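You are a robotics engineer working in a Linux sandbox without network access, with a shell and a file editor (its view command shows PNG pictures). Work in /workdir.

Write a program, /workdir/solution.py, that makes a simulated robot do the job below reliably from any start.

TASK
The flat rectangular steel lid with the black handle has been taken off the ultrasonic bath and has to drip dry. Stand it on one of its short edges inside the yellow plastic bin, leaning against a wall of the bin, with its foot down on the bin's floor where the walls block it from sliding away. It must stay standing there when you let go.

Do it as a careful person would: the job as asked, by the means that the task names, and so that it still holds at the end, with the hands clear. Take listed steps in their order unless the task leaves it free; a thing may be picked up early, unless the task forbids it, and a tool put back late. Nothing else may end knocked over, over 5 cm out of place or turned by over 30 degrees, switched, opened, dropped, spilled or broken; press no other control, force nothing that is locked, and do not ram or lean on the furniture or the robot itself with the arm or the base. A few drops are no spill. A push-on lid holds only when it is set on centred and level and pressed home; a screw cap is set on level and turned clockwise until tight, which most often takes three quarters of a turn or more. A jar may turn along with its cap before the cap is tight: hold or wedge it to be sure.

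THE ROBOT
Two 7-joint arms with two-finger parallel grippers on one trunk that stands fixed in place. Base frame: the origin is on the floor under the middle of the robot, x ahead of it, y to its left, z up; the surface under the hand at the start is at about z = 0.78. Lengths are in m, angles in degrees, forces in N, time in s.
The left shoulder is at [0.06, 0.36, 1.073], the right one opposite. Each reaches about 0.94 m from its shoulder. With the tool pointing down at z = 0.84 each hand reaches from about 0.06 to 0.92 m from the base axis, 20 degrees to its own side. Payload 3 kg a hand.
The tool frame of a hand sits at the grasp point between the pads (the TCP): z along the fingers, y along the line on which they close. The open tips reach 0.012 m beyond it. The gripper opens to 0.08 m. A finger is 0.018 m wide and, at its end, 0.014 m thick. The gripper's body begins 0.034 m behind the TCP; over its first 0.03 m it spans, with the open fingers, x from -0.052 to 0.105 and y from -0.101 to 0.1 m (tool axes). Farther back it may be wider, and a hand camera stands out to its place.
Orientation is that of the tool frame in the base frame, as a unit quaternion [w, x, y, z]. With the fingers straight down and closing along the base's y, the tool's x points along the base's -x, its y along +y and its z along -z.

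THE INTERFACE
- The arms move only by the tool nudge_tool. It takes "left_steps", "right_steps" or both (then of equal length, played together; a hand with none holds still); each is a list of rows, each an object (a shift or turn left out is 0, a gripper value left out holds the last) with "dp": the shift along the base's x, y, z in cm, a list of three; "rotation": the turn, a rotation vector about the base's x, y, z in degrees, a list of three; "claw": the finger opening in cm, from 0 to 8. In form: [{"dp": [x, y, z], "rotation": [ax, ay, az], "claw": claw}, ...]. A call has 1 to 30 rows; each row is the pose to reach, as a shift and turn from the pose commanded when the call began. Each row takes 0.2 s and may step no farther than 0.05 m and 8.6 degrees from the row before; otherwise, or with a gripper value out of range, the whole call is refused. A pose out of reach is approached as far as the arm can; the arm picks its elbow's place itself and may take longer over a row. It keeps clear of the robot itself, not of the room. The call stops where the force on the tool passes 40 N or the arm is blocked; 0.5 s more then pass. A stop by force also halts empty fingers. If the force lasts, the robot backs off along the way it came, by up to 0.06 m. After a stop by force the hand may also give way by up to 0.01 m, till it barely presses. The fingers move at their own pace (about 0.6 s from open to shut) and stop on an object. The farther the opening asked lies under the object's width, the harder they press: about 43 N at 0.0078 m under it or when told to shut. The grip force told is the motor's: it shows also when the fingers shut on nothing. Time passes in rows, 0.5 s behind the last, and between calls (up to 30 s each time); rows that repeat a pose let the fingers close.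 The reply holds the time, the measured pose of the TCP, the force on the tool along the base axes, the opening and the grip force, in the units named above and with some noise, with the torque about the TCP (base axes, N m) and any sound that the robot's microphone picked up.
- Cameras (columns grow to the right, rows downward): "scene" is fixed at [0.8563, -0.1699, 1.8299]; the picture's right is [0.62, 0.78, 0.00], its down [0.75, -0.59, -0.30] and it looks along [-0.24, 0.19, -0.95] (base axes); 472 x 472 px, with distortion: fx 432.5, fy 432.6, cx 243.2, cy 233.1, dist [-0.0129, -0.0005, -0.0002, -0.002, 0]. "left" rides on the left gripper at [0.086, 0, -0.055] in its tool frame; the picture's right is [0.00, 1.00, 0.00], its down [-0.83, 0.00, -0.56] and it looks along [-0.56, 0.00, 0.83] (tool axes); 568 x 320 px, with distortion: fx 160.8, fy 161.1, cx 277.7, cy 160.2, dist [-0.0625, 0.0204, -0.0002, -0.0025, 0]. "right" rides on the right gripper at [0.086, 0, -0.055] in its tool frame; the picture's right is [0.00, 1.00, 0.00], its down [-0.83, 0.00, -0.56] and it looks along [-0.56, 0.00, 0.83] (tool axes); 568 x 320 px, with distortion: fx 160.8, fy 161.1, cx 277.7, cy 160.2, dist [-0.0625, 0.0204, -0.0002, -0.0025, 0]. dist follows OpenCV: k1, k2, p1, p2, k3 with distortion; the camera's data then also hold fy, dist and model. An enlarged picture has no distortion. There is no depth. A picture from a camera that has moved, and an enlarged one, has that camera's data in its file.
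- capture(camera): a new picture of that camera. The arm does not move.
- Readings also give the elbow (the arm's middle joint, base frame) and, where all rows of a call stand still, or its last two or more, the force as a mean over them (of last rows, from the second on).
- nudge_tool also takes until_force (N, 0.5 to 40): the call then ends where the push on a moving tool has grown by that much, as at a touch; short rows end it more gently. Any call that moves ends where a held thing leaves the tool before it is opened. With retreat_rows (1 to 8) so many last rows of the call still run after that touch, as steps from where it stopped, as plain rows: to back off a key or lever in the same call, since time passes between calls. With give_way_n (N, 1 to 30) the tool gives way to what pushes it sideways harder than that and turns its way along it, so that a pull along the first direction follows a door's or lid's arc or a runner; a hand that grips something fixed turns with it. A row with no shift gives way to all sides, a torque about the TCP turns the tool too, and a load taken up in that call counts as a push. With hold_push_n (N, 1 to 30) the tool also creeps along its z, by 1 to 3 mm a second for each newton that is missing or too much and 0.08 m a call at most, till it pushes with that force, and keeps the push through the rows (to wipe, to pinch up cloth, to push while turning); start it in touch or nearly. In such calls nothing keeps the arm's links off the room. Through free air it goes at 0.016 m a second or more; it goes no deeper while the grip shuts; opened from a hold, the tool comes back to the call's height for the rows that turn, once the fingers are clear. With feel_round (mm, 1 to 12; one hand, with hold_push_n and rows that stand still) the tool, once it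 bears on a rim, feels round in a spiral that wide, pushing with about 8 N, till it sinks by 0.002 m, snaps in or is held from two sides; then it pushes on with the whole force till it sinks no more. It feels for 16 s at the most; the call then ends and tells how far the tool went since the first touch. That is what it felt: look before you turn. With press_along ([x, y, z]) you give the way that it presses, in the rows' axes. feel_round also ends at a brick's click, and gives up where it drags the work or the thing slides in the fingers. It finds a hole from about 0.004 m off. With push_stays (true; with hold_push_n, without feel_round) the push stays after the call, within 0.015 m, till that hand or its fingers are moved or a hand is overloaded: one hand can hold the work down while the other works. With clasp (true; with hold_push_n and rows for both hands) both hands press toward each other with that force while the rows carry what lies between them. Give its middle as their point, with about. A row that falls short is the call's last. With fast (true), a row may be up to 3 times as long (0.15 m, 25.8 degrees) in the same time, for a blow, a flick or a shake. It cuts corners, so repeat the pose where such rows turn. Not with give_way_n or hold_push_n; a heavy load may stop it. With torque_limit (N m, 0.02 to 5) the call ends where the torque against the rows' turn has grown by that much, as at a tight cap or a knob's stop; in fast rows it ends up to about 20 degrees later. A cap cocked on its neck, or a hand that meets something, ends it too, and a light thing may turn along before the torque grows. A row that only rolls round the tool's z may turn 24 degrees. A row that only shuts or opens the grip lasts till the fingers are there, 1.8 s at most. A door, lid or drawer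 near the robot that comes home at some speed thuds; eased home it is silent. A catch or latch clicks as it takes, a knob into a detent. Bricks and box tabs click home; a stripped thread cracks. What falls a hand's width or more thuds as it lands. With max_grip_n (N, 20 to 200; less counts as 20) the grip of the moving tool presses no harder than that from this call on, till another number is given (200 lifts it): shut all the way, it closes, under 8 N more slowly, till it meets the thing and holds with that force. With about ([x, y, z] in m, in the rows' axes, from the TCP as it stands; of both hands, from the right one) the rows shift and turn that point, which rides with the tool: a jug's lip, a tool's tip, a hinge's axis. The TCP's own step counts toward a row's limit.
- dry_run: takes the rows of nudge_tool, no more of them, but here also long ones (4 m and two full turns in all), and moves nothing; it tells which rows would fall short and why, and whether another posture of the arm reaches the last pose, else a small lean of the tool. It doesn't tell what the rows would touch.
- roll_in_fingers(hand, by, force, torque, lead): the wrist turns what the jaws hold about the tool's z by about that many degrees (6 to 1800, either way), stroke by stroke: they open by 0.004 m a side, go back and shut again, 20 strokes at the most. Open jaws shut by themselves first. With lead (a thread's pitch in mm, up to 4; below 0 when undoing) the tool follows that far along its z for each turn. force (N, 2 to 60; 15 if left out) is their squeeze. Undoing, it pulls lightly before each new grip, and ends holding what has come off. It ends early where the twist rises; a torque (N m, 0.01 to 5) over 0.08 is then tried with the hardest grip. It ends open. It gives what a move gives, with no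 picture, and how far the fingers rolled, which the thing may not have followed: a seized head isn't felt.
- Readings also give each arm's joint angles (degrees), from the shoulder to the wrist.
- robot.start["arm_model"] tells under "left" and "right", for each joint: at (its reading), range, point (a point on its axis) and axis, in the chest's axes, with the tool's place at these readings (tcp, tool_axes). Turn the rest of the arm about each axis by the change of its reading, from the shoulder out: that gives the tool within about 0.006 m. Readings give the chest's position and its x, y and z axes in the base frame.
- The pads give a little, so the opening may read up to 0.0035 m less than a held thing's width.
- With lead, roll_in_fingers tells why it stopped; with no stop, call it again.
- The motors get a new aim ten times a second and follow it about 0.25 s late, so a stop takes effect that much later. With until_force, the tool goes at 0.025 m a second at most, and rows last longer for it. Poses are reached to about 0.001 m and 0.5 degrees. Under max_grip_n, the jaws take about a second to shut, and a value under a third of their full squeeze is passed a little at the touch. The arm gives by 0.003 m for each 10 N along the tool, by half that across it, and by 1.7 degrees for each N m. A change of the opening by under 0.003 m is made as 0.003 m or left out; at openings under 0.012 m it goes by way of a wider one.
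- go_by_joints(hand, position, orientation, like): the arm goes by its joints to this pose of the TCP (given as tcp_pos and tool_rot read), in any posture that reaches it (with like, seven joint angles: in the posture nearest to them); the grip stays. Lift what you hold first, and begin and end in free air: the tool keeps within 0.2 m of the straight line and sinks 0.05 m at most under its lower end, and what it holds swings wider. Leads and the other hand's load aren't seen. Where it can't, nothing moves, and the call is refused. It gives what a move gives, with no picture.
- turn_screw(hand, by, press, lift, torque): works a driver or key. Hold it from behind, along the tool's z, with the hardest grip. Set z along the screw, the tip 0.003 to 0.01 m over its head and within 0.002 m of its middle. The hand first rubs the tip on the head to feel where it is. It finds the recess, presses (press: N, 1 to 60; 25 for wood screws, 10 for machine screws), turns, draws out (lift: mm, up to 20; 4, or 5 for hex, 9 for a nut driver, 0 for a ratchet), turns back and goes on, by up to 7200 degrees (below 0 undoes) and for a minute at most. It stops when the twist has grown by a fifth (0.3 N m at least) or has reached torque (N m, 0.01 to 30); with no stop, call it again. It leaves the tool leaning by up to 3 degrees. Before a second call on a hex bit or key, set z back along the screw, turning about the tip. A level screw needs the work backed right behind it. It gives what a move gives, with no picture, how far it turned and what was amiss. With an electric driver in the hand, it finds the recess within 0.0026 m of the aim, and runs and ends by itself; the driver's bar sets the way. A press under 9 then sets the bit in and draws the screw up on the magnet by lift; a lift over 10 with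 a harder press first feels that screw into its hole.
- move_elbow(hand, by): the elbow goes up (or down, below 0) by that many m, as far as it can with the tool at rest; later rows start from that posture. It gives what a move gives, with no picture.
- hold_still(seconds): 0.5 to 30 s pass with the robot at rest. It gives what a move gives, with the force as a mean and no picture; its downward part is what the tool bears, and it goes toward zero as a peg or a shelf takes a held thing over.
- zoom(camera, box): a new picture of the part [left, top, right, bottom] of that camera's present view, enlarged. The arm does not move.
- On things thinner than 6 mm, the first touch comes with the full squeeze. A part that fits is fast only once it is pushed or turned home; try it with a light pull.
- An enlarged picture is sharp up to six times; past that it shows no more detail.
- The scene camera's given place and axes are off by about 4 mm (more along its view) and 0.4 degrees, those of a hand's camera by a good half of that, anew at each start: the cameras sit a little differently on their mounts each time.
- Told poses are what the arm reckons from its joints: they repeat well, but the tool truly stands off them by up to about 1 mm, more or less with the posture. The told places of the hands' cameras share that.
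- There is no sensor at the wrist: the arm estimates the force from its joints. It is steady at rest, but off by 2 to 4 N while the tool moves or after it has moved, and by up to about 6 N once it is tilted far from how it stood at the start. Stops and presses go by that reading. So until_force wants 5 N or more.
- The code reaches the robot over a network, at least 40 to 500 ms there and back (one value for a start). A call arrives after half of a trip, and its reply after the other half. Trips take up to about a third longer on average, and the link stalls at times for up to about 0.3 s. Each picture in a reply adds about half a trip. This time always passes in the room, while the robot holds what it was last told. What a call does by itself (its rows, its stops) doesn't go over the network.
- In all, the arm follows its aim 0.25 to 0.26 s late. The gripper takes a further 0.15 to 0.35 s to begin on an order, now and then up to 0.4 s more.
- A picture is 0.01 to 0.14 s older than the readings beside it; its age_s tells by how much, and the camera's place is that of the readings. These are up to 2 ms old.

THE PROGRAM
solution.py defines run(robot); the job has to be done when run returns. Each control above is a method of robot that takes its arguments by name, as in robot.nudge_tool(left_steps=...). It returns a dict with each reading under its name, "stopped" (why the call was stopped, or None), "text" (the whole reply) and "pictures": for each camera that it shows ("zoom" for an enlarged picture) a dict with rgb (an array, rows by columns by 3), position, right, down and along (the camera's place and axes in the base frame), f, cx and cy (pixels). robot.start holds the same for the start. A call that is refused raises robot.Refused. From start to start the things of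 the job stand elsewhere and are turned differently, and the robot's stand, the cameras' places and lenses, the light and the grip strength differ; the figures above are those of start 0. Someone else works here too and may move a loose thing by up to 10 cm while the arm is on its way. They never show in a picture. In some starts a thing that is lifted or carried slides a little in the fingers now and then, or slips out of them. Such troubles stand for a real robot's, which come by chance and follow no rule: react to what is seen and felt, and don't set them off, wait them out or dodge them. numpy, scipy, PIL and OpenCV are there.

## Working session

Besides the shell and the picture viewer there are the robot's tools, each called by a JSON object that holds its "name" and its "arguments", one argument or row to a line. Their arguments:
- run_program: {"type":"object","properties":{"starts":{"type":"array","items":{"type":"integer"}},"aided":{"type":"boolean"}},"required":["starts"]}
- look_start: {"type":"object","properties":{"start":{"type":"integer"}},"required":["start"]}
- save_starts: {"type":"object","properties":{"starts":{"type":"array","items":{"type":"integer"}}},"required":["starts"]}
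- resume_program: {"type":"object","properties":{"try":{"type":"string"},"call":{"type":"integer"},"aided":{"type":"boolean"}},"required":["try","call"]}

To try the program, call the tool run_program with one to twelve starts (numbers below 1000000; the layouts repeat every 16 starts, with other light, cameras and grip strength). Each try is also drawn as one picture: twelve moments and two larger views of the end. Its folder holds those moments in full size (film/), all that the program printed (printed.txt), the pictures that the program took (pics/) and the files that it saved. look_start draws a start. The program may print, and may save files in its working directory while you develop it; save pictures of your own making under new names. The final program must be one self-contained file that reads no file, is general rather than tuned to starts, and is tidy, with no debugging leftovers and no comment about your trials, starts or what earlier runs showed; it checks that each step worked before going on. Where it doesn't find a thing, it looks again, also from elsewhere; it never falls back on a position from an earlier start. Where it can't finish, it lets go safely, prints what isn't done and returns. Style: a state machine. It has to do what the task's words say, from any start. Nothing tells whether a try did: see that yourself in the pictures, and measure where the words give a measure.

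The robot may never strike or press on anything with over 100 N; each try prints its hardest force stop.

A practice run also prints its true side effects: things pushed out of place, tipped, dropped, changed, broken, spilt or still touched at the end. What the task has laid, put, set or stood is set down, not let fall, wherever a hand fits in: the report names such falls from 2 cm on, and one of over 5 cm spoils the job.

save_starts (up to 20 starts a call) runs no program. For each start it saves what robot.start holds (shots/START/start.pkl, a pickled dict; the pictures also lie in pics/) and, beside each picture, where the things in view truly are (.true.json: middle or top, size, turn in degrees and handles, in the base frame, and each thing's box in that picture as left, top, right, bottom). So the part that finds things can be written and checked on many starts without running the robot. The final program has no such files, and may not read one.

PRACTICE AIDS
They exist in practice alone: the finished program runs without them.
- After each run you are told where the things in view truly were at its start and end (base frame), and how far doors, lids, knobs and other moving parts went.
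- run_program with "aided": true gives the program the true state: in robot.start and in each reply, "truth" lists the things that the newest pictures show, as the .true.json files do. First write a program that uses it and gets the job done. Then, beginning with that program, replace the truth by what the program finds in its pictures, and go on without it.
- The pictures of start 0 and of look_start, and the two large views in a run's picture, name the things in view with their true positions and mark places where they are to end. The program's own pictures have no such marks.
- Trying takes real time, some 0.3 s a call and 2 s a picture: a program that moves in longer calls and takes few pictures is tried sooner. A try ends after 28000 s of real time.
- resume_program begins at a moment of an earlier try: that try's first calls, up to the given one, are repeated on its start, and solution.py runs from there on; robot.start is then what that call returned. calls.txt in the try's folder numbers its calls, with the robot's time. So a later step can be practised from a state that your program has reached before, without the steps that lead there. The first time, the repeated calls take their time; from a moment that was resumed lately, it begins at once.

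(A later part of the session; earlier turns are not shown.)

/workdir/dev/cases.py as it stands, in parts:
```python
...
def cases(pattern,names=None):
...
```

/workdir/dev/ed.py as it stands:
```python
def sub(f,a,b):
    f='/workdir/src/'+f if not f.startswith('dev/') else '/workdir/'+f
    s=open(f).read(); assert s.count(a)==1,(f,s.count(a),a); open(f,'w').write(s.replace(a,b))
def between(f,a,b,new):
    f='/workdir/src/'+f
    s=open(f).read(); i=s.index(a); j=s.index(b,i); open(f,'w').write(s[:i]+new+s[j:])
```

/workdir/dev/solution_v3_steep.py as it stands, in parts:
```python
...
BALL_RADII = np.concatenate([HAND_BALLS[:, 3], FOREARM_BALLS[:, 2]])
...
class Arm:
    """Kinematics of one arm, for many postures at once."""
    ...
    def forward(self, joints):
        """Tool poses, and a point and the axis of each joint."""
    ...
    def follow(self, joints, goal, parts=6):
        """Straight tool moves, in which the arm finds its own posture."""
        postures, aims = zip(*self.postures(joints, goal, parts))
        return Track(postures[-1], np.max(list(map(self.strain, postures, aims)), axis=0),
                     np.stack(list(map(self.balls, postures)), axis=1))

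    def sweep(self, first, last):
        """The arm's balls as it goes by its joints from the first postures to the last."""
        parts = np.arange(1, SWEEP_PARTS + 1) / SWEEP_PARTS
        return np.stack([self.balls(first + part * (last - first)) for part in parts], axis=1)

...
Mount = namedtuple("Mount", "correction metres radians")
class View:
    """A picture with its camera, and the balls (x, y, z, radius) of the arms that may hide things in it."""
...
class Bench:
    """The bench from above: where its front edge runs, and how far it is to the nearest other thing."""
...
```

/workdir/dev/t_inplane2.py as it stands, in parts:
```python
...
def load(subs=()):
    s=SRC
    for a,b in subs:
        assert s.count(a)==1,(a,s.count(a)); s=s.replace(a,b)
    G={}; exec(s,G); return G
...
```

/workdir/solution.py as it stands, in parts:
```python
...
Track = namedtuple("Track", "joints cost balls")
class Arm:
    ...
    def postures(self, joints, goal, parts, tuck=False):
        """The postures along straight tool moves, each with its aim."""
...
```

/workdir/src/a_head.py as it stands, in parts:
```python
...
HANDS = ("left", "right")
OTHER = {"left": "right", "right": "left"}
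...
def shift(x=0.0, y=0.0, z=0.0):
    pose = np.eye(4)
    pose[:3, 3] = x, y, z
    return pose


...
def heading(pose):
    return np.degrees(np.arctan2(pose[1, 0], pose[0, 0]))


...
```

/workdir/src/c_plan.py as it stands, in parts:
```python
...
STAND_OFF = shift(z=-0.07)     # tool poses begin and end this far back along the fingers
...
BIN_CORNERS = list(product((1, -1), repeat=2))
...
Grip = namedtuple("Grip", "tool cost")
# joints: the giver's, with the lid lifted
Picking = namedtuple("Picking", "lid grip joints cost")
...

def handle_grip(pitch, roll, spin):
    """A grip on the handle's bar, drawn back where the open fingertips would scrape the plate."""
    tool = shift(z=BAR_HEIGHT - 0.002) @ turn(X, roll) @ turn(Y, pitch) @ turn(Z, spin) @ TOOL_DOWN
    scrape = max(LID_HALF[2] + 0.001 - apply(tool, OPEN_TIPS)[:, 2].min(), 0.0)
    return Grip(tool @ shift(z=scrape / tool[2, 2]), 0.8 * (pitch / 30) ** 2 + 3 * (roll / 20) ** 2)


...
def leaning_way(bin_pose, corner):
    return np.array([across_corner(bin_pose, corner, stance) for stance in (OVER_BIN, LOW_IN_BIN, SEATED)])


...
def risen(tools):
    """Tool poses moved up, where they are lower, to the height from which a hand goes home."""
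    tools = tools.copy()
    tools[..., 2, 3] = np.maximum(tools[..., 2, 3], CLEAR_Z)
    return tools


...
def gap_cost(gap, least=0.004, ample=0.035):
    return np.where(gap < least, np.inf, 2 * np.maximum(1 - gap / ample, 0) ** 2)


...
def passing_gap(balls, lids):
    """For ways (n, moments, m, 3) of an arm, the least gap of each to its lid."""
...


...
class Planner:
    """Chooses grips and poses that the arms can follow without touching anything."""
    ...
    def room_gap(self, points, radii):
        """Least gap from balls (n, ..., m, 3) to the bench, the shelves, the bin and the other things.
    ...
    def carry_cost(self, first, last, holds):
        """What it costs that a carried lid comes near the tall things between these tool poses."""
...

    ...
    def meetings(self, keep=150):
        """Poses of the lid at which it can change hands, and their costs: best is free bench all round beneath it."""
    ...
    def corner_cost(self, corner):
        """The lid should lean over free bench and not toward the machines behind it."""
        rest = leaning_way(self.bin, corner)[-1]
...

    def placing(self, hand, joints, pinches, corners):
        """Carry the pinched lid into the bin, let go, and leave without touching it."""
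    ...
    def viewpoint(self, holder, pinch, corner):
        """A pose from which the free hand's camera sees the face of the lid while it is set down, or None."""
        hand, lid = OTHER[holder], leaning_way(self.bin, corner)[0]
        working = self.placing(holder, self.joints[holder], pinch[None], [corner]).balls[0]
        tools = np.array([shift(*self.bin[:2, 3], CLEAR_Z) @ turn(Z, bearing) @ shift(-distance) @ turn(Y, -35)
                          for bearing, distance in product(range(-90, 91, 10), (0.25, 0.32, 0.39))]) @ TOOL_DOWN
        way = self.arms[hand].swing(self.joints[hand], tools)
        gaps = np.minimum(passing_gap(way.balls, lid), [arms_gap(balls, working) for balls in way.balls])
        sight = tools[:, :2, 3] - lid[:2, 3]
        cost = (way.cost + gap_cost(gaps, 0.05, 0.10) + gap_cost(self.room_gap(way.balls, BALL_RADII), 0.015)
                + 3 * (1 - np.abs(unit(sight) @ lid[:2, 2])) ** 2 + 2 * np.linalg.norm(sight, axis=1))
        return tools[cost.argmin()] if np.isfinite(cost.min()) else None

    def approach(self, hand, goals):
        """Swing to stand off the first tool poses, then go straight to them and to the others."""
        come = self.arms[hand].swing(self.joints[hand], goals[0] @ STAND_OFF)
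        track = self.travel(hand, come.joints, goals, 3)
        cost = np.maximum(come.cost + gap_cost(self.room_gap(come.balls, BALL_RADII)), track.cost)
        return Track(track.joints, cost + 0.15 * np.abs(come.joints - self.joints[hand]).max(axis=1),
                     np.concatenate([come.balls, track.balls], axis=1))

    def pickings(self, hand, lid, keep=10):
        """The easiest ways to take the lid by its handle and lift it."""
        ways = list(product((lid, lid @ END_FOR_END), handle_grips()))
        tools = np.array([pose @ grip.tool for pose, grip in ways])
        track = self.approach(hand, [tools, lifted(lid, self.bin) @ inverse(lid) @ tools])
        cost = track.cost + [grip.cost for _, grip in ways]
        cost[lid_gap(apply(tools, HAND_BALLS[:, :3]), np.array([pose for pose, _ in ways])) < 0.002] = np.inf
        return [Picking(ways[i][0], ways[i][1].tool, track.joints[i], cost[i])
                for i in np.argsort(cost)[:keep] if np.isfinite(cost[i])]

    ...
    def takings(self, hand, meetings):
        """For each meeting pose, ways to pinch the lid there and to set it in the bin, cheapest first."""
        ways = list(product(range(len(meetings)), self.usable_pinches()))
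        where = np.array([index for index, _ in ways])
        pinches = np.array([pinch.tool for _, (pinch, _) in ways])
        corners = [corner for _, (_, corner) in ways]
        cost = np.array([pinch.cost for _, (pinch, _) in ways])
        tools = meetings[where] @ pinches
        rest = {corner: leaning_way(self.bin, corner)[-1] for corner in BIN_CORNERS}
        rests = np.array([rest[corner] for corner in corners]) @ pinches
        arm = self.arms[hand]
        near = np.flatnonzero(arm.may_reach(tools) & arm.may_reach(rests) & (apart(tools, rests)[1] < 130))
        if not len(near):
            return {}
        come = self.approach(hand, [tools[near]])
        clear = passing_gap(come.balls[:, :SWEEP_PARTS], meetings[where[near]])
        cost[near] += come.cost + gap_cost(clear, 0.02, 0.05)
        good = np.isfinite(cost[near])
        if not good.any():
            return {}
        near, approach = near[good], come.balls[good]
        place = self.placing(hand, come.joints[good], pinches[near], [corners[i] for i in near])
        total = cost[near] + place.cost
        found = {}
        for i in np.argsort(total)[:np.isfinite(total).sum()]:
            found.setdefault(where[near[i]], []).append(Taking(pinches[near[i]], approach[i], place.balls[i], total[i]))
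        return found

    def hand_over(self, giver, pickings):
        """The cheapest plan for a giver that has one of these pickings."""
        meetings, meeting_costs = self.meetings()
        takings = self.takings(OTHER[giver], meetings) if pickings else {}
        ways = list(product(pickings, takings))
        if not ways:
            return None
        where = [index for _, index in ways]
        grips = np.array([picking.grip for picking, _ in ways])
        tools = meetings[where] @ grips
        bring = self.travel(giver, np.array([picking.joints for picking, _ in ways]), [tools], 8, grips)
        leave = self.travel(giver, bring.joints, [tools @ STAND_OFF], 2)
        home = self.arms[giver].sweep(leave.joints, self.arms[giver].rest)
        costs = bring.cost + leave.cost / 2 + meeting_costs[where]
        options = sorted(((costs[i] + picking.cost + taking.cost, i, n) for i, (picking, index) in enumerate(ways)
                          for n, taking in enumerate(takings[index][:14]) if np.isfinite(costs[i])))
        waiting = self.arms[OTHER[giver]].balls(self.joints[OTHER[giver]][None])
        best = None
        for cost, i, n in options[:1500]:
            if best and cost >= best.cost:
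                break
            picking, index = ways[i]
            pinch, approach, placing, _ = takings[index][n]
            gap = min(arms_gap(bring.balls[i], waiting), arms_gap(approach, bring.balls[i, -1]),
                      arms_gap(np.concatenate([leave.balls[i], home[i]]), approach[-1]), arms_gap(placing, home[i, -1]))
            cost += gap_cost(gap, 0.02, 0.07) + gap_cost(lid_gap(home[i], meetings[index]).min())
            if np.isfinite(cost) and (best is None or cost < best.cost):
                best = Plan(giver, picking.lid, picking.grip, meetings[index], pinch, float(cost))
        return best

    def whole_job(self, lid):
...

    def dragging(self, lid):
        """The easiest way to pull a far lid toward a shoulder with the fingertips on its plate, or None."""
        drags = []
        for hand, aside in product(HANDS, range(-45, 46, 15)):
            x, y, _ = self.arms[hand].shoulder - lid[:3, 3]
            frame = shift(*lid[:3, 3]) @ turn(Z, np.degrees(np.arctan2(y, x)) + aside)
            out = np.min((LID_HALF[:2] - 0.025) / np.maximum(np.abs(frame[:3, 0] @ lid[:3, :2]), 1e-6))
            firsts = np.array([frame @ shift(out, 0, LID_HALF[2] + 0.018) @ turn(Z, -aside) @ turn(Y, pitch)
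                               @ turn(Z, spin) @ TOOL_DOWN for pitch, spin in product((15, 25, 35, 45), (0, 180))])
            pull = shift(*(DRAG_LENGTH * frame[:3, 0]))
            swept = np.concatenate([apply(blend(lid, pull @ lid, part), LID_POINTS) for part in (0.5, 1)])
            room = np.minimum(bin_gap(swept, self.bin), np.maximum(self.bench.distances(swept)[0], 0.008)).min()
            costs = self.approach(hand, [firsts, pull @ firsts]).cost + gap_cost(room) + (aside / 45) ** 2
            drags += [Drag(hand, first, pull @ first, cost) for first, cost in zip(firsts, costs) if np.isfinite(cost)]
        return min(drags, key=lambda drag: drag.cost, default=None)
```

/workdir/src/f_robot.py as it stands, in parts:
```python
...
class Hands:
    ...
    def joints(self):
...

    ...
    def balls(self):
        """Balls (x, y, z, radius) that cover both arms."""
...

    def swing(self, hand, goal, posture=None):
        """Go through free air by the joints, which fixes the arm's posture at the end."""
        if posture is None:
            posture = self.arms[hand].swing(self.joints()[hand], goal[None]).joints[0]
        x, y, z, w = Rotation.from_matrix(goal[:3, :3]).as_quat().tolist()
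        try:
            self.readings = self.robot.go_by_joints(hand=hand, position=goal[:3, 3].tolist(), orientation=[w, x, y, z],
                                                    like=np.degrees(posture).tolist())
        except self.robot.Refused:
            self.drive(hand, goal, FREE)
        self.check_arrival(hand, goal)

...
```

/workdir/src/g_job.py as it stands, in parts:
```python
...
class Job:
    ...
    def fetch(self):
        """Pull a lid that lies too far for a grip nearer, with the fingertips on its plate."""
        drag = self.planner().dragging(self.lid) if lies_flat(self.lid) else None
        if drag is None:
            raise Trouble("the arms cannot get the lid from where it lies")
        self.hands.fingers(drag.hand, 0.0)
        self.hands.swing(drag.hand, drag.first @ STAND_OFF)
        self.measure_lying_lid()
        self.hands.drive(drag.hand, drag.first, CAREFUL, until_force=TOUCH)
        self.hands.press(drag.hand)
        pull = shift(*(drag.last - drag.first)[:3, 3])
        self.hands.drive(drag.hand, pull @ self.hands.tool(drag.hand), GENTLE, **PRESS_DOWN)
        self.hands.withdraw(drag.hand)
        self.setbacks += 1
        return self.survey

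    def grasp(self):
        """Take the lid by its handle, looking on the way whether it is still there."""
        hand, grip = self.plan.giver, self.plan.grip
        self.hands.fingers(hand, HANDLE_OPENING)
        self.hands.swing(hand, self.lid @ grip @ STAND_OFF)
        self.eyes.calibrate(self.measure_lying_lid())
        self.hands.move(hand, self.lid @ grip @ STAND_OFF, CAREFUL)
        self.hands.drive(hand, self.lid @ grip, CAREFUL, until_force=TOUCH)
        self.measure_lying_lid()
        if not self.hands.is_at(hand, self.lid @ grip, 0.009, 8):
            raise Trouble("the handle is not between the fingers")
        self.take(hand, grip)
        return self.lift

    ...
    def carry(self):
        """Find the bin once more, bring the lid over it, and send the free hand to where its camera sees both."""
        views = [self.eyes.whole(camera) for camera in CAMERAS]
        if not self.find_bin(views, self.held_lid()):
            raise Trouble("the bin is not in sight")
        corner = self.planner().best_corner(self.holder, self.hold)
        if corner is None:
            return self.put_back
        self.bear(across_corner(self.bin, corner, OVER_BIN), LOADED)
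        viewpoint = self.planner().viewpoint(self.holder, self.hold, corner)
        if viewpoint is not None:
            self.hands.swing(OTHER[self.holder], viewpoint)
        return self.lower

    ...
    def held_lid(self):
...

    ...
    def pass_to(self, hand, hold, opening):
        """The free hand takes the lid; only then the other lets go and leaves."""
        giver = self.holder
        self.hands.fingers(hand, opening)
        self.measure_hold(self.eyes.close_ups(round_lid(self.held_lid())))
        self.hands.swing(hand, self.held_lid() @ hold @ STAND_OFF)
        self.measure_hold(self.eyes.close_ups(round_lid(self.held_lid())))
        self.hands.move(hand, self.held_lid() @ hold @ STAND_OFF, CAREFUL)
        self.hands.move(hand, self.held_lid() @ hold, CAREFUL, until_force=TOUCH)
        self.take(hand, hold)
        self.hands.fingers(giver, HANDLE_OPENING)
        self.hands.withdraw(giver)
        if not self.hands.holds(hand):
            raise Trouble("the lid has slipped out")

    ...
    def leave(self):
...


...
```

{"name": "run_program", "arguments": {
  "starts": [2124,2125,2126,2127,2128,2129,2130,2131,2132,2133,2134,2135]
}}

```text
start 2124: the program ran to its end; ended at 101 s after 78 calls; force stops 0; side effects: none; picture: runs/058_start2124/film.png
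truly, at the start (base frame, m): bath lid middle [0.739, 0.288, 0.796], turned 3.0 degrees; parts bin middle [0.759, 0.036, 0.842], turned 128.0 degrees
truly, at the end (base frame, m): bath lid middle [0.799, 0.067, 0.915], turned 80.0 degrees; parts bin middle [0.764, 0.046, 0.842], turned 125.0 degrees; valve spring middle [0.722, -0.306, 0.805], turned -90.0 degrees; valve spring middle [0.722, -0.348, 0.805], turned -50.0 degrees; valve spring middle [0.722, -0.39, 0.805], turned -10.0 degrees; valve spring middle [0.722, -0.432, 0.805], turned 30.0 degrees
truly, parts that move: tester probe slides from 0 (shut) to 110 (open) mm: 0 at the start, 0 to 0 on the way, 0 at the end; rinse water lever turns from 0 (shut) to 80 (open) degrees: 0 at the start, 0 to 0 on the way, 0 at the end; air valve lever turns from 0 (shut) to 90 (open) degrees: 0 at the start, 0 to 0 on the way, 0 at the end; measure button slides from 0 (shut) to 4 (open) mm: -0 at the start, -0 to -0 on the way, -0 at the end; air pressure selector turns from -45 (shut) to 45 (open) degrees: 45 at the start, 45 to 45 on the way, 45 at the end
Done: the lid leans in the bin, 12 degrees from upright.

start 2125: the program ran to its end; ended at 95 s after 78 calls; force stops 0; side effects: none; picture: runs/058_start2125/film.png
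truly, at the start (base frame, m): bath lid middle [0.791, 0.061, 0.796], turned -4.0 degrees; parts bin middle [0.833, -0.168, 0.842], turned 76.0 degrees; valve spring middle [0.744, -0.38, 0.805], turned -90.0 degrees; valve spring middle [0.744, -0.422, 0.805], turned -50.0 degrees; valve spring middle [0.744, -0.464, 0.805], turned -10.0 degrees; engine valve middle [0.802, -0.38, 0.835], turned -90.0 degrees; valve spring middle [0.744, -0.506, 0.805], turned 30.0 degrees; engine valve middle [0.802, -0.422, 0.835], turned -90.0 degrees; engine valve middle [0.802, -0.464, 0.835], turned -90.0 degrees; engine valve middle [0.802, -0.506, 0.835], turned -90.0 degrees; long steel tray middle [0.772, -0.48, 0.791], turned -90.0 degrees
truly, at the end (base frame, m): bath lid middle [0.883, -0.184, 0.916], turned 30.0 degrees; parts bin middle [0.843, -0.172, 0.842], turned 76.0 degrees; valve spring middle [0.744, -0.38, 0.805], turned -90.0 degrees
truly, parts that move: air pressure selector turns from -45 (shut) to 45 (open) degrees: 45 at the start, 45 to 45 on the way, 45 at the end; air valve lever turns from 0 (shut) to 90 (open) degrees: 0 at the start, 0 to 0 on the way, 0 at the end; tester probe slides from 0 (shut) to 110 (open) mm: 0 at the start, 0 to 0 on the way, 0 at the end; measure button slides from 0 (shut) to 4 (open) mm: -0 at the start, -0 to -0 on the way, -0 at the end; blow-off hood turns from 0 (shut) to 105 (open) degrees: -0 at the start, -0 to -0 on the way, -0 at the end; blow-off stop button slides from 0 (shut) to 4 (open) mm: -0 at the start, -0 to -0 on the way, -0 at the end; blow-off start button slides from 0 (shut) to 4 (open) mm: -0 at the start, -0 to -0 on the way, -0 at the end
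Done: the lid leans in the bin, 11 degrees from upright.

start 2126: the program ran to its end; ended at 109 s after 78 calls; force stops 0; side effects: none; picture: runs/058_start2126/film.png
truly, at the start (base frame, m): bath lid middle [0.724, 0.26, 0.796], turned -125.0 degrees; parts bin middle [0.812, -0.071, 0.842], turned 143.0 degrees; valve spring middle [0.722, -0.309, 0.805], turned -90.0 degrees; engine valve middle [0.78, -0.309, 0.835], turned -90.0 degrees
truly, at the end (base frame, m): bath lid middle [0.841, -0.031, 0.916], turned -171.0 degrees; parts bin middle [0.817, -0.065, 0.842], turned 143.0 degrees; valve spring middle [0.722, -0.309, 0.805], turned -90.0 degrees; valve spring middle [0.722, -0.351, 0.805], turned -50.0 degrees; valve spring middle [0.722, -0.393, 0.805], turned -10.0 degrees; valve spring middle [0.722, -0.435, 0.805], turned 30.0 degrees
truly, parts that move: measure button slides from 0 (shut) to 4 (open) mm: -0 at the start, -0 to -0 on the way, -0 at the end; tester probe slides from 0 (shut) to 110 (open) mm: 0 at the start, 0 to 0 on the way, 0 at the end; air valve lever turns from 0 (shut) to 90 (open) degrees: 0 at the start, 0 to 0 on the way, 0 at the end; blow-off hood turns from 0 (shut) to 105 (open) degrees: -0 at the start, -0 to -0 on the way, -0 at the end; air pressure selector turns from -45 (shut) to 45 (open) degrees: 45 at the start, 45 to 45 on the way, 45 at the end
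Done: the lid leans in the bin, 11 degrees from upright.

start 2127: the program ran to its end; ended at 105 s after 78 calls; force stops 0; side effects: none; picture: runs/058_start2127/film.png
truly, at the start (base frame, m): bath lid middle [0.801, 0.275, 0.796], turned 31.0 degrees; parts bin middle [0.881, -0.017, 0.842], turned -81.0 degrees
truly, at the end (base frame, m): bath lid middle [0.931, -0.011, 0.916], turned -34.0 degrees; parts bin middle [0.891, -0.02, 0.842], turned -80.0 degrees
truly, parts that move: measure button slides from 0 (shut) to 4 (open) mm: -0 at the start, -0 to -0 on the way, -0 at the end; tester probe slides from 0 (shut) to 110 (open) mm: 0 at the start, 0 to 0 on the way, 0 at the end; air valve lever turns from 0 (shut) to 90 (open) degrees: 0 at the start, 0 to 0 on the way, 0 at the end; blow-off hood turns from 0 (shut) to 105 (open) degrees: -0 at the start, -0 to -0 on the way, -0 at the end; air pressure selector turns from -45 (shut) to 45 (open) degrees: 45 at the start, 45 to 45 on the way, 45 at the end
Done: the lid leans in the bin, 11 degrees from upright.

start 2128: the program ran to its end; ended at 122 s after 78 calls; force stops 0; side effects: none; picture: runs/058_start2128/film.png
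truly, at the start (base frame, m): bath lid middle [0.763, 0.251, 0.796], turned -154.0 degrees; parts bin middle [0.744, -0.153, 0.842], turned 51.0 degrees; lab beaker middle [0.78, 0.47, 0.827], turned -90.0 degrees; tester probe middle [1.027, 0.28, 1.089], slid to 0.0 (shut 0.0, open 0.11)
truly, at the end (base frame, m): bath lid middle [0.708, -0.123, 0.915], turned -82.0 degrees; parts bin middle [0.742, -0.147, 0.842], turned 52.0 degrees; valve spring middle [0.722, -0.35, 0.805], turned -90.0 degrees; valve spring middle [0.722, -0.392, 0.805], turned -50.0 degrees; valve spring middle [0.722, -0.434, 0.805], turned -10.0 degrees
truly, parts that move: tester probe slides from 0 (shut) to 110 (open) mm: 0 at the start, 0 to 0 on the way, 0 at the end; measure button slides from 0 (shut) to 4 (open) mm: -0 at the start, -0 to -0 on the way, -0 at the end; air valve lever turns from 0 (shut) to 90 (open) degrees: 0 at the start, 0 to 0 on the way, 0 at the end; rinse water lever turns from 0 (shut) to 80 (open) degrees: 0 at the start, 0 to 0 on the way, 0 at the end; air pressure selector turns from -45 (shut) to 45 (open) degrees: 45 at the start, 45 to 45 on the way, 45 at the end; blow-off hood turns from 0 (shut) to 105 (open) degrees: -0 at the start, -0 to -0 on the way, -0 at the end
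Done: the lid leans in the bin, 12 degrees from upright.

start 2129: the program ran to its end; ended at 99 s after 78 calls; force stops 0; side effects: none; picture: runs/058_start2129/film.png
truly, at the start (base frame, m): bath lid middle [0.829, 0.206, 0.796], turned 113.0 degrees; parts bin middle [0.854, -0.134, 0.842], turned 45.0 degrees; valve spring middle [0.722, -0.416, 0.805], turned -90.0 degrees; engine valve middle [0.78, -0.416, 0.835], turned -90.0 degrees; valve spring middle [0.722, -0.458, 0.805], turned -50.0 degrees; engine valve middle [0.78, -0.458, 0.835], turned -90.0 degrees; valve spring middle [0.722, -0.5, 0.805], turned -10.0 degrees; engine valve middle [0.78, -0.5, 0.835], turned -90.0 degrees; valve spring middle [0.722, -0.542, 0.805], turned 30.0 degrees; long steel tray middle [0.75, -0.516, 0.791], turned -90.0 degrees
truly, at the end (base frame, m): bath lid middle [0.818, -0.102, 0.915], turned 91.0 degrees; parts bin middle [0.849, -0.127, 0.842], turned 46.0 degrees; valve spring middle [0.722, -0.416, 0.805], turned -90.0 degrees
truly, parts that move: measure button slides from 0 (shut) to 4 (open) mm: -0 at the start, -0 to -0 on the way, -0 at the end; air valve lever turns from 0 (shut) to 90 (open) degrees: 0 at the start, 0 to 0 on the way, 0 at the end; tester probe slides from 0 (shut) to 110 (open) mm: 0 at the start, 0 to 0 on the way, 0 at the end; air pressure selector turns from -45 (shut) to 45 (open) degrees: 45 at the start, 45 to 45 on the way, 45 at the end; blow-off hood turns from 0 (shut) to 105 (open) degrees: -0 at the start, -0 to -0 on the way, -0 at the end; blow-off stop button slides from 0 (shut) to 4 (open) mm: -0 at the start, -0 to -0 on the way, -0 at the end; blow-off start button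 slides from 0 (shut) to 4 (open) mm: -0 at the start, -0 to -0 on the way, -0 at the end
Done: the lid leans in the bin, 12 degrees from upright.

start 2130: the program ran to its end; ended at 286 s after 159 calls; force stops 0; side effects: none; picture: runs/058_start2130/film.png
truly, at the start (base frame, m): bath lid middle [0.895, 0.192, 0.796], turned -6.0 degrees; parts bin middle [0.854, -0.095, 0.842], turned 76.0 degrees
truly, at the end (base frame, m): bath lid middle [0.903, -0.109, 0.916], turned -57.0 degrees; parts bin middle [0.861, -0.101, 0.842], turned 77.0 degrees; valve spring middle [0.67, -0.33, 0.805], turned -90.0 degrees; valve spring middle [0.67, -0.372, 0.805], turned -50.0 degrees; valve spring middle [0.67, -0.414, 0.805], turned -10.0 degrees; engine valve middle [0.728, -0.33, 0.835], turned -90.0 degrees; engine valve middle [0.728, -0.372, 0.835], turned -90.0 degrees; valve spring middle [0.67, -0.456, 0.805], turned 30.0 degrees; engine valve middle [0.728, -0.414, 0.835], turned -90.0 degrees
truly, parts that move: measure button slides from 0 (shut) to 4 (open) mm: -0 at the start, -0 to -0 on the way, -0 at the end; air valve lever turns from 0 (shut) to 90 (open) degrees: 0 at the start, 0 to 0 on the way, 0 at the end; tester probe slides from 0 (shut) to 110 (open) mm: 0 at the start, 0 to 0 on the way, 0 at the end; air pressure selector turns from -45 (shut) to 45 (open) degrees: 45 at the start, 45 to 45 on the way, 45 at the end; blow-off hood turns from 0 (shut) to 105 (open) degrees: -0 at the start, -0 to -0 on the way, -0 at the end; blow-off stop button slides from 0 (shut) to 4 (open) mm: -0 at the start, -0 to -0 on the way, -0 at the end; blow-off start button slides from 0 (shut) to 4 (open) mm: -0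 at the start, -0 to -0 on the way, -0 at the end
Setback in put_back: the left hand did not arrive: stopped in row 8 (left hand): the held thing left the tool; the commanded pose is now the measured one
Setback in lift: the left hand did not arrive: stopped in row 8 (left hand): the held thing left the tool; the commanded pose is now the measured one
Done: the lid leans in the bin, 11 degrees from upright.

start 2131: the program ran to its end; ended at 107 s after 78 calls; force stops 0; side effects: none; picture: runs/058_start2131/film.png
truly, at the start (base frame, m): bath lid middle [0.741, 0.333, 0.796], turned -6.0 degrees; parts bin middle [0.82, -0.016, 0.842], turned 140.0 degrees; valve spring middle [0.722, -0.22, 0.805], turned -90.0 degrees; valve spring middle [0.722, -0.262, 0.805], turned -50.0 degrees; engine valve middle [0.78, -0.22, 0.835], turned -90.0 degrees; valve spring middle [0.722, -0.304, 0.805], turned -10.0 degrees; engine valve middle [0.78, -0.262, 0.835], turned -90.0 degrees
truly, at the end (base frame, m): bath lid middle [0.852, 0.024, 0.916], turned -85.0 degrees; parts bin middle [0.823, -0.007, 0.842], turned 140.0 degrees; valve spring middle [0.722, -0.262, 0.805], turned -50.0 degrees; valve spring middle [0.722, -0.304, 0.805], turned -10.0 degrees; valve spring middle [0.722, -0.22, 0.805], turned -90.0 degrees; valve spring middle [0.722, -0.346, 0.805], turned 30.0 degrees
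truly, parts that move: measure button slides from 0 (shut) to 4 (open) mm: -0 at the start, -0 to -0 on the way, -0 at the end; tester probe slides from 0 (shut) to 110 (open) mm: 0 at the start, 0 to 0 on the way, 0 at the end; air valve lever turns from 0 (shut) to 90 (open) degrees: 0 at the start, 0 to 0 on the way, 0 at the end; air pressure selector turns from -45 (shut) to 45 (open) degrees: 45 at the start, 45 to 45 on the way, 45 at the end; blow-off hood turns from 0 (shut) to 105 (open) degrees: -0 at the start, -0 to -0 on the way, -0 at the end; blow-off stop button slides from 0 (shut) to 4 (open) mm: -0 at the start, -0 to -0 on the way, -0 at the end
Done: the lid leans in the bin, 11 degrees from upright.

start 2132: the program ran to its end; ended at 176 s after 136 calls; force stops 0; side effects: none; picture: runs/058_start2132/film.png
truly, at the start (base frame, m): bath lid middle [0.742, 0.259, 0.796], turned -96.0 degrees; parts bin middle [0.808, -0.105, 0.842], turned -111.0 degrees; valve spring middle [0.722, -0.282, 0.805], turned -90.0 degrees; valve spring middle [0.722, -0.324, 0.805], turned -50.0 degrees
truly, at the end (base frame, m): bath lid middle [0.855, -0.127, 0.915], turned -158.0 degrees; parts bin middle [0.82, -0.109, 0.842], turned -113.0 degrees; valve spring middle [0.722, -0.282, 0.805], turned -90.0 degrees; valve spring middle [0.722, -0.324, 0.805], turned -50.0 degrees; valve spring middle [0.722, -0.366, 0.805], turned -10.0 degrees; valve spring middle [0.722, -0.408, 0.805], turned 30.0 degrees
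truly, parts that move: measure button slides from 0 (shut) to 4 (open) mm: -0 at the start, -0 to -0 on the way, -0 at the end; tester probe slides from 0 (shut) to 110 (open) mm: 0 at the start, 0 to 0 on the way, 0 at the end; air valve lever turns from 0 (shut) to 90 (open) degrees: 0 at the start, 0 to 0 on the way, 0 at the end; air pressure selector turns from -45 (shut) to 45 (open) degrees: 45 at the start, 45 to 45 on the way, 45 at the end; blow-off hood turns from 0 (shut) to 105 (open) degrees: -0 at the start, -0 to -0 on the way, -0 at the end; blow-off stop button slides from 0 (shut) to 4 (open) mm: -0 at the start, -0 to -0 on the way, -0 at the end; blow-off start button slides from 0 (shut) to 4 (open) mm: -0 at the start, -0 to -0 on the way, -0 at the end
Done: the lid leans in the bin, 13 degrees from upright.

start 2133: the program ran to its end; ended at 94 s after 78 calls; force stops 0; side effects: none; picture: runs/058_start2133/film.png
truly, at the start (base frame, m): bath lid middle [0.766, 0.263, 0.796], turned -26.0 degrees; parts bin middle [0.865, -0.022, 0.842], turned 106.0 degrees
truly, at the end (base frame, m): bath lid middle [0.917, -0.005, 0.916], turned -122.0 degrees; parts bin middle [0.874, -0.015, 0.842], turned 105.0 degrees; valve spring middle [0.722, -0.279, 0.805], turned -90.0 degrees; valve spring middle [0.722, -0.321, 0.805], turned -50.0 degrees; valve spring middle [0.722, -0.363, 0.805], turned -10.0 degrees; valve spring middle [0.722, -0.405, 0.805], turned 30.0 degrees
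truly, parts that move: tester probe slides from 0 (shut) to 110 (open) mm: 0 at the start, 0 to 0 on the way, 0 at the end; air valve lever turns from 0 (shut) to 90 (open) degrees: 0 at the start, 0 to 0 on the way, 0 at the end; rinse water lever turns from 0 (shut) to 80 (open) degrees: 0 at the start, 0 to 0 on the way, 0 at the end; measure button slides from 0 (shut) to 4 (open) mm: -0 at the start, -0 to -0 on the way, -0 at the end; blow-off hood turns from 0 (shut) to 105 (open) degrees: -0 at the start, -0 to -0 on the way, -0 at the end; air pressure selector turns from -45 (shut) to 45 (open) degrees: 45 at the start, 45 to 45 on the way, 45 at the end
Done: the lid leans in the bin, 10 degrees from upright.

start 2134: the program ran to its end; ended at 103 s after 78 calls; force stops 0; side effects: none; picture: runs/058_start2134/film.png
truly, at the start (base frame, m): bath lid middle [0.707, 0.297, 0.796], turned -3.0 degrees; parts bin middle [0.732, 0.05, 0.842], turned 107.0 degrees; valve spring middle [0.672, -0.227, 0.805], turned -90.0 degrees; engine valve middle [0.73, -0.227, 0.835], turned -90.0 degrees; valve spring middle [0.672, -0.269, 0.805], turned -50.0 degrees; engine valve middle [0.73, -0.269, 0.835], turned -90.0 degrees; valve spring middle [0.672, -0.311, 0.805], turned -10.0 degrees; engine valve middle [0.73, -0.311, 0.835], turned -90.0 degrees; lab beaker middle [0.73, 0.52, 0.827], turned -90.0 degrees; valve spring middle [0.672, -0.353, 0.805], turned 30.0 degrees; engine valve middle [0.73, -0.353, 0.835], turned -90.0 degrees; long steel tray middle [0.7, -0.327, 0.791], turned -90.0 degrees
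truly, at the end (base frame, m): bath lid middle [0.781, 0.064, 0.916], turned 59.0 degrees; parts bin middle [0.74, 0.055, 0.842], turned 105.0 degrees; valve spring middle [0.672, -0.269, 0.805], turned -50.0 degrees; valve spring middle [0.672, -0.311, 0.805], turned -10.0 degrees; valve spring middle [0.672, -0.227, 0.805], turned -90.0 degrees; valve spring middle [0.672, -0.353, 0.805], turned 30.0 degrees; engine valve middle [0.73, -0.269, 0.835], turned -90.0 degrees; engine valve middle [0.73, -0.311, 0.835], turned -90.0 degrees; engine valve middle [0.73, -0.227, 0.835], turned -90.0 degrees; engine valve middle [0.73, -0.353, 0.835], turned -90.0 degrees; long steel tray middle [0.7, -0.327, 0.791], turned -90.0 degrees
truly, parts that move: measure button slides from 0 (shut) to 4 (open) mm: -0 at the start, -0 to -0 on the way, -0 at the end; tester probe slides from 0 (shut) to 110 (open) mm: 0 at the start, 0 to 0 on the way, 0 at the end; air valve lever turns from 0 (shut) to 90 (open) degrees: 0 at the start, 0 to 0 on the way, 0 at the end; rinse water lever turns from 0 (shut) to 80 (open) degrees: 0 at the start, 0 to 0 on the way, 0 at the end; blow-off hood turns from 0 (shut) to 105 (open) degrees: -0 at the start, -0 to -0 on the way, -0 at the end; air pressure selector turns from -45 (shut) to 45 (open) degrees: 45 at the start, 45 to 45 on the way, 45 at the end
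Done: the lid leans in the bin, 11 degrees from upright.

start 2135: the program ran to its end; ended at 192 s after 143 calls; force stops 0; side effects: none; picture: runs/058_start2135/film.png
truly, at the start (base frame, m): bath lid middle [0.874, 0.094, 0.796], turned 10.0 degrees; parts bin middle [0.802, -0.139, 0.842], turned 92.0 degrees; tester probe middle [1.027, 0.33, 1.089], slid to 0.0 (shut 0.0, open 0.11); valve spring middle [0.684, -0.38, 0.805], turned -90.0 degrees; engine valve middle [0.742, -0.38, 0.835], turned -90.0 degrees; valve spring middle [0.684, -0.422, 0.805], turned -50.0 degrees; engine valve middle [0.742, -0.422, 0.835], turned -90.0 degrees; valve spring middle [0.684, -0.464, 0.805], turned -10.0 degrees
truly, at the end (base frame, m): bath lid middle [0.849, -0.146, 0.915], turned 49.0 degrees; parts bin middle [0.809, -0.147, 0.842], turned 94.0 degrees; valve spring middle [0.684, -0.38, 0.805], turned -90.0 degrees; valve spring middle [0.684, -0.422, 0.805], turned -50.0 degrees; engine valve middle [0.742, -0.38, 0.835], turned -90.0 degrees; valve spring middle [0.684, -0.464, 0.805], turned -10.0 degrees
truly, parts that move: tester probe slides from 0 (shut) to 110 (open) mm: 0 at the start, 0 to 0 on the way, 0 at the end; measure button slides from 0 (shut) to 4 (open) mm: -0 at the start, -0 to -0 on the way, -0 at the end; air valve lever turns from 0 (shut) to 90 (open) degrees: 0 at the start, 0 to 0 on the way, 0 at the end; air pressure selector turns from -45 (shut) to 45 (open) degrees: 45 at the start, 45 to 45 on the way, 45 at the end; blow-off hood turns from 0 (shut) to 105 (open) degrees: -0 at the start, -0 to -0 on the way, -0 at the end; blow-off stop button slides from 0 (shut) to 4 (open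) mm: -0 at the start, -0 to -0 on the way, -0 at the end; blow-off start button slides from 0 (shut) to 4 (open) mm: -0 at the start, -0 to -0 on the way, -0 at the end
Setback in carry: the right hand did not arrive: stopped in row 5 (right hand): the held thing left the tool; the commanded pose is now the measured one
Setback in lift: the left hand did not arrive: stopped in row 8 (left hand): the held thing left the tool; the commanded pose is now the measured one
Done: the lid leans in the bin, 11 degrees from upright.
```

```bash
cd /workdir; awk '/STATE put_back/{exit} {print}' runs/057_start2114/out.txt | grep -v "^  #" | tail -9 | cut -c1-170; grep PLAN runs/057_start2114/out.txt; cat > dev/t_corner.py <<'E'
import sys,pickle,glob,numpy as np
exec(''.join(open(f).read() for f in sorted(glob.glob('/workdir/src/*.py'))))
np.set_printoptions(precision=3,suppress=True,linewidth=200)
d='/workdir/runs/'+sys.argv[1]
L=pickle.load(open(d+'/log.pkl','rb')); C=pickle.load(open(d+'/cases.pkl','rb'))
start=L[0][2]; arms={h:Arm(start,h) for h in HANDS}
def V(c): return [View(cam,next(iter(L[i][2]['pictures'].values())),b,Mount(*m)) for cam,i,b,m in c['views']]
lid=[c for c in C if c['name']=='fit_lying_lid'][1]['pose']
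b0=[c for c in C if c['name']=='fit_bin' and c['args'][1:] and c['args'][1] is not None][0]
bench=Bench(V(b0)[0],b0['pose'],lid)
P=Planner(arms,{h:arms[h].rest for h in HANDS},b0['pose'],bench)
plan=P.whole_job(lid); print('plan',plan.giver,plan.cost,plan.pinch[:3,3],plan.pinch[:3,2])
n=int(sys.argv[2])
r=[x[2] for x in L[:n+1] if 'left_joint angles' in x[2] and x[0] not in('capture','zoom')][-1]
J={h:np.radians(r[h+'_joint angles']) for h in HANDS}; hand=OTHER[plan.giver]; print(np.degrees(J[hand]))
b=[c for c in C if c['name']=='fit_bin' and c['n']==n]
for bp in [b0['pose']]+[c['pose'] for c in b]:
    P=Planner(arms,J,bp,bench); print(bp[:2,3],heading(bp),P.placing(hand,J[hand],np.array([plan.pinch]*4),BIN_CORNERS).cost)
    for corner in BIN_CORNERS:
        lids=leaning_way(bp,corner); over,low,seated=lids@plan.pinch
        j=J[hand]; out=[]
        for g,parts in ((over,8),(low,2),(seated,2),(seated@STAND_OFF,2),(risen(seated@STAND_OFF),2)):
            j,strain,sw=arms[hand].follow(j,g[None],parts); j=j[0]
            out.append(f"{strain[0]:.1f}/{1000*P.room_gap(sw,BALL_RADII)[0]:.0f}/{np.degrees(np.minimum(j-arms[hand].low,arms[hand].high-j).min()):.0f}")
        print('  ',corner,*out,'home gap %.3f'%passing_gap(arms[hand].sweep(j[None],arms[hand].rest),lids[-1:])[0], 'carry',P.carry_cost(arms[hand].forward(J[hand][None])[0],over[None],plan.pinch[None]),'corner',P.corner_cost(corner))
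E
python3 dev/t_corner.py 057_start2114 39
```

```text
    #13 fit_lying_lid slr 0.85 0.81/0.90/0.85 [0.894, 0.193, 0.783] hd 173 sl 0.0  ERR [-1.   0.6 -0.5] -0.6
    #18 fit_lying_lid slr 0.81 0.84/0.84/0.75 [0.894, 0.193, 0.783] hd 174 sl 0.0  ERR [-1.1  1.  -0.5] -0.3
STATE lift
STATE hand_over
    #25 fit_held_lid slr 0.87 0.89/0.88/0.85 [0.706, 0.155, 0.99] hd -160 sl 29.6 slid [1.5 0.3 3.1] [-0.   0.1  0. ] ERR [-1.9 -1.  -1.8] -0.3
    #29 fit_held_lid slr 0.88 0.88/0.92/0.84 [0.708, 0.156, 0.989] hd -160 sl 29.6 slid [-2.   0.1  0.8] [ 0.3 -0.  -0.2] ERR [-0.1 -0.3 -2.8] -0.2
STATE carry
    #39 fit_bin slr 0.75 0.74/0.76 [0.854, -0.092, 0.78] hd 76 sl 0.0  ERR [0.5 3.3 0.5] -0.3
    #39 fit_bin slr 0.75 0.70/0.80 [0.849, -0.089, 0.78] hd -104 sl -0.0  ERR [-5.   6.   0.5] 0.2
  PLAN left cost 5.41 gripz [-0.41, 0.0, -0.91] meet [0.71, 0.15, 0.99] yaw -160 pinch [0.112, 0.065] dir [-0.5, -0.87] edge 0.628 cpu 5.0
  PLAN left cost 5.25 gripz [-0.41, 0.0, -0.91] meet [0.76, 0.21, 0.99] yaw -140 pinch [0.112, 0.065] dir [-0.71, -0.71] edge 0.624 cpu 5.0
plan left 5.427547328337258 [0.112 0.065 0.   ] [-0.5   -0.866  0.   ]
[ 151.   -47.7 -108.8  108.4   64.9   22.  -187.3]
[ 0.853 -0.095] 75.62339391755694 [inf inf inf inf]
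   (1, 1) inf/64/8 inf/57/7 inf/29/7 inf/25/6 inf/34/6 home gap 0.182 carry [0.] corner 2.771551106595504
   (1, -1) inf/61/9 inf/57/9 inf/53/9 inf/57/10 inf/61/11 home gap 0.203 carry [0.] corner 0.0
   (-1, 1) inf/90/0 inf/188/0 inf/192/0 inf/200/0 inf/208/0 home gap 0.322 carry [0.] corner 5.822822945891357
   (-1, -1) inf/102/0 inf/116/0 inf/54/0 inf/71/0 inf/126/1 home gap 0.140 carry [0.] corner 0.142521424514659
[ 0.854 -0.092] 75.68329045880238 [inf inf inf inf]
   (1, 1) inf/63/8 inf/58/7 inf/30/7 inf/26/6 inf/35/6 home gap 0.186 carry [0.] corner 2.778552706533303
   (1, -1) inf/61/0 inf/49/0 inf/45/0 inf/49/0 inf/49/0 home gap 0.201 carry [0.] corner 0.0
   (-1, 1) inf/90/0 inf/188/0 inf/192/0 inf/200/0 inf/208/0 home gap 0.325 carry [0.] corner 5.818877058650131
   (-1, -1) inf/102/0 inf/117/0 inf/54/0 inf/71/0 inf/126/0 home gap 0.140 carry [0.] corner 0.19755102040816339
[ 0.849 -0.089] -103.81322509920449 [inf inf inf inf]
   (1, 1) inf/101/0 inf/116/0 inf/54/0 inf/71/0 inf/127/1 home gap 0.139 carry [0.] corner 0.3673469387755103
   (1, -1) inf/88/0 inf/192/0 inf/192/0 inf/200/0 inf/212/0 home gap 0.324 carry [0.] corner 5.785403087919073
   (-1, 1) inf/57/8 inf/57/7 inf/50/7 inf/41/8 inf/45/9 home gap 0.275 carry [0.] corner 0.0
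   (-1, -1) inf/65/8 inf/56/7 inf/28/6 inf/24/6 inf/34/6 home gap 0.185 carry [0.] corner 2.8372182762514746
```

```bash
cd /workdir; awk '/STATE put_back/{exit} /STATE hand_over/{p=1} p' runs/057_start2114/out.txt | grep "^  #" | grep right | cut -c1-190; echo; awk '/STATE put_back/{q=1} q&&/STATE hand_over/{p=1} /STATE lower/{exit} p' runs/057_start2114/out.txt | grep "^  #" | grep right | cut -c1-190; cat >> dev/t_corner.py <<'E'
arm=arms[hand]; print(np.degrees(arm.low),np.degrees(arm.high))
g=plan.meeting@plan.pinch
s=arm.swing(arm.rest,(g@STAND_OFF)[None]); print('planned swing',np.degrees(s.joints[0]).round(),s.cost)
f=arm.follow(s.joints,g[None],3); print('planned pinch',np.degrees(f.joints[0]).round())
rng=np.random.default_rng(0)
for k in range(6):
    gg=shift(*rng.normal(0,.002,3))@g
    s=arm.swing(arm.rest,(gg@STAND_OFF)[None]); print('  jitter',np.degrees(s.joints[0]).round(),s.cost)
E
python3 dev/t_corner.py 057_start2114 39 | tail -9
```

```text
  #22 nudge_tool t=32.2 right n=2 p=[0.4987, -0.2795, 1.163] F=[-0.1, -0.4, -0.3] w=0.0551 g=0.0 q=[6, -20, 4, 126, 1, 75, 9]   
  #26 go_by_joints t=39.4 right n=0 p=[0.6292, -0.0067, 1.0634] F=[-2.5, 0.5, 2.6] w=0.0551 g=0.2 q=[140, -37, -108, 116, 72, 33, -190] like [0, -1, 1, 0, -1, 0, 1]  
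  #30 nudge_tool t=42.0 right n=2 p=[0.6294, -0.0056, 1.0619] F=[-2.2, 0.3, 3.0] w=0.0551 g=0.1 q=[140, -37, -109, 116, 72, 33, -190]   
  #31 nudge_tool t=45.5 right n=6 p=[0.6387, 0.0621, 1.0446] F=[-3.5, -1.4, 2.7] w=0.0551 g=0.0 q=[151, -48, -108, 108, 65, 22, -188]   
  #32 nudge_tool t=47.3 right n=2 p=[0.639, 0.0614, 1.0447] F=[-2.9, -0.7, 3.4] w=0.0058 g=40.7 q=[151, -48, -108, 108, 65, 22, -188]   

  #80 nudge_tool t=125.4 right n=2 p=[0.4989, -0.2793, 1.1628] F=[-1.7, 0.1, 0.7] w=0.0548 g=0.0 q=[7, -20, 3, 126, 1, 75, 9]   
  #84 go_by_joints t=132.1 right n=0 p=[0.73, 0.0326, 1.0715] F=[-2.3, -1.7, 3.1] w=0.0548 g=0.0 q=[31, 35, -15, 84, 87, 68, -180] like [1, 0, -1, 0, 1, 0, 0]  
  #88 nudge_tool t=134.9 right n=2 p=[0.7311, 0.0318, 1.0707] F=[-2.6, -1.2, 2.9] w=0.0548 g=0.0 q=[31, 35, -15, 84, 87, 68, -181]   
  #89 nudge_tool t=138.4 right n=6 p=[0.7318, 0.0984, 1.047] F=[-1.5, -1.1, 1.7] w=0.0548 g=0.0 q=[33, 42, -12, 76, 88, 63, -179]   
  #90 nudge_tool t=140.0 right n=2 p=[0.7321, 0.0984, 1.0474] F=[-0.7, -0.6, 2.7] w=0.0058 g=41.2 q=[33, 42, -12, 76, 88, 63, -179]   
  #98 nudge_tool t=154.9 right n=25 p=[0.7952, -0.0931, 1.1703] F=[-1.5, 2.3, 0.9] w=0.0058 g=41.3 q=[69, 36, -60, 91, 42, 26, -26]   
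[-164.  -99. -164.    6. -164.  -33. -209.] [164.  99. 164. 174. 164. 179. 119.]
planned swing [  76.   31.  -65.  116.  112.   82. -187.] [0.]
planned pinch [  76.   37.  -60.  109.  119.   78. -185.]
  jitter [  76.   31.  -65.  115.  112.   82. -187.] [0.]
  jitter [  76.   31.  -65.  116.  112.   82. -187.] [0.]
  jitter [  74.   30.  -63.  115.  112.   81. -187.] [0.]
  jitter [  77.   31.  -66.  116.  112.   82. -187.] [0.]
  jitter [  77.   31.  -66.  117.  113.   82. -187.] [0.]
  jitter [  77.   31.  -66.  116.  113.   82. -187.] [0.]
```

```bash
cd /workdir; python3 - <<'E'
import sys; sys.path.insert(0,'dev')
from ed import *
between('c_plan.py','# joints: the giver\'s, with the lid lifted','def handle_grip(','''# posture: the joints with which a hand stands off its first tool pose; joints: those at its last
Approach = namedtuple("Approach", "posture joints cost balls")
# joints: the giver's, with the lid lifted
Picking = namedtuple("Picking", "lid grip posture joints cost")
# approach, placing: the taker's balls on those ways
Taking = namedtuple("Taking", "pinch posture approach placing cost")
# The giver lifts the lid with the grip and brings it to the meeting pose, where the other hand pinches it.
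Plan = namedtuple("Plan", "giver lid grip posture meeting meeting_postures pinch cost")
# first, last: tool poses with the fingertips on the plate
Drag = namedtuple("Drag", "hand posture first last cost")


''')
sub('c_plan.py','''        return Track(track.joints, cost + 0.15 * np.abs(come.joints - self.joints[hand]).max(axis=1),
                     np.concatenate([come.balls, track.balls], axis=1))''','''        cost += 0.15 * np.abs(come.joints - self.joints[hand]).max(axis=1)
        return Approach(come.joints, track.joints, cost, np.concatenate([come.balls, track.balls], axis=1))''')
sub('c_plan.py','Picking(ways[i][0], ways[i][1].tool, track.joints[i], cost[i])','Picking(ways[i][0], ways[i][1].tool, track.posture[i], track.joints[i], cost[i])')
sub('c_plan.py','near, approach = near[good], come.balls[good]','near, postures, approach = near[good], come.posture[good], come.balls[good]')
sub('c_plan.py','''            found.setdefault(where[near[i]], []).append(Taking(pinches[near[i]], approach[i], place.balls[i], total[i]))''',
'''            taking = Taking(pinches[near[i]], postures[i], approach[i], place.balls[i], total[i])
            found.setdefault(where[near[i]], []).append(taking)''')
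sub('c_plan.py','pinch, approach, placing, _ = takings[index][n]','pinch, posture, approach, placing, _ = takings[index][n]')
sub('c_plan.py','''                best = Plan(giver, picking.lid, picking.grip, meetings[index], pinch, float(cost))''',
'''                best = Plan(giver, picking.lid, picking.grip, picking.posture, meetings[index],
                            {giver: leave.joints[i], OTHER[giver]: posture}, pinch, float(cost))''')
sub('c_plan.py','''            costs = self.approach(hand, [firsts, pull @ firsts]).cost + gap_cost(room) + (aside / 45) ** 2
            drags += [Drag(hand, first, pull @ first, cost) for first, cost in zip(firsts, costs) if np.isfinite(cost)]''',
'''            come = self.approach(hand, [firsts, pull @ firsts])
            costs = come.cost + gap_cost(room) + (aside / 45) ** 2
            drags += [Drag(hand, come.posture[i], firsts[i], pull @ firsts[i], costs[i])
                      for i in np.flatnonzero(np.isfinite(costs))]''')
sub('c_plan.py','''"""A pose from which the free hand's camera sees the face of the lid while it is set down, or None."""''',
 '''"""A pose and posture in which the free hand's camera sees the lid's face while it is set down, or None."""''')
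sub('c_plan.py','return tools[cost.argmin()] if np.isfinite(cost.min()) else None','return (tools[cost.argmin()], way.joints[cost.argmin()]) if np.isfinite(cost.min()) else None')
sub('f_robot.py','''    def swing(self, hand, goal, posture=None):
        """Go through free air by the joints, which fixes the arm's posture at the end."""
        if posture is None:
            posture = self.arms[hand].swing(self.joints()[hand], goal[None]).joints[0]
''','''    def swing(self, hand, goal, posture):
        """Go through free air by the joints, which fixes the arm's posture at the end."""
''')
sub('g_job.py','self.hands.swing(drag.hand, drag.first @ STAND_OFF)','self.hands.swing(drag.hand, drag.first @ STAND_OFF, drag.posture)')
sub('g_job.py','self.hands.swing(hand, self.lid @ grip @ STAND_OFF)','self.hands.swing(hand, self.lid @ grip @ STAND_OFF, self.plan.posture)')
sub('g_job.py','''        if viewpoint is not None:
            self.hands.swing(OTHER[self.holder], viewpoint)''','''        if viewpoint:
            self.hands.swing(OTHER[self.holder], *viewpoint)''')
sub('g_job.py','self.hands.swing(hand, self.held_lid() @ hold @ STAND_OFF)','self.hands.swing(hand, self.held_lid() @ hold @ STAND_OFF, self.plan.meeting_postures[hand])')
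E
grep -n "swing(" src/*.py | cut -c1-150; cat src/*.py dev/harness.py > solution.py; cat src/*.py | awk 'length>120'
```

```text
src/b_arm.py:123:    def swing(self, joints, goal):
src/c_plan.py:217:        way = self.arms[hand].swing(self.joints[hand], tools)
src/c_plan.py:226:        come = self.arms[hand].swing(self.joints[hand], goals[0] @ STAND_OFF)
src/f_robot.py:86:    def swing(self, hand, goal, posture):
src/f_robot.py:99:            self.swing(hand, arm.parked, arm.rest)
src/g_job.py:87:        self.hands.swing(drag.hand, drag.first @ STAND_OFF, drag.posture)
src/g_job.py:101:        self.hands.swing(hand, self.lid @ grip @ STAND_OFF, self.plan.posture)
src/g_job.py:131:            self.hands.swing(OTHER[self.holder], *viewpoint)
src/g_job.py:341:        self.hands.swing(hand, self.held_lid() @ hold @ STAND_OFF, self.plan.meeting_postures[hand])
```

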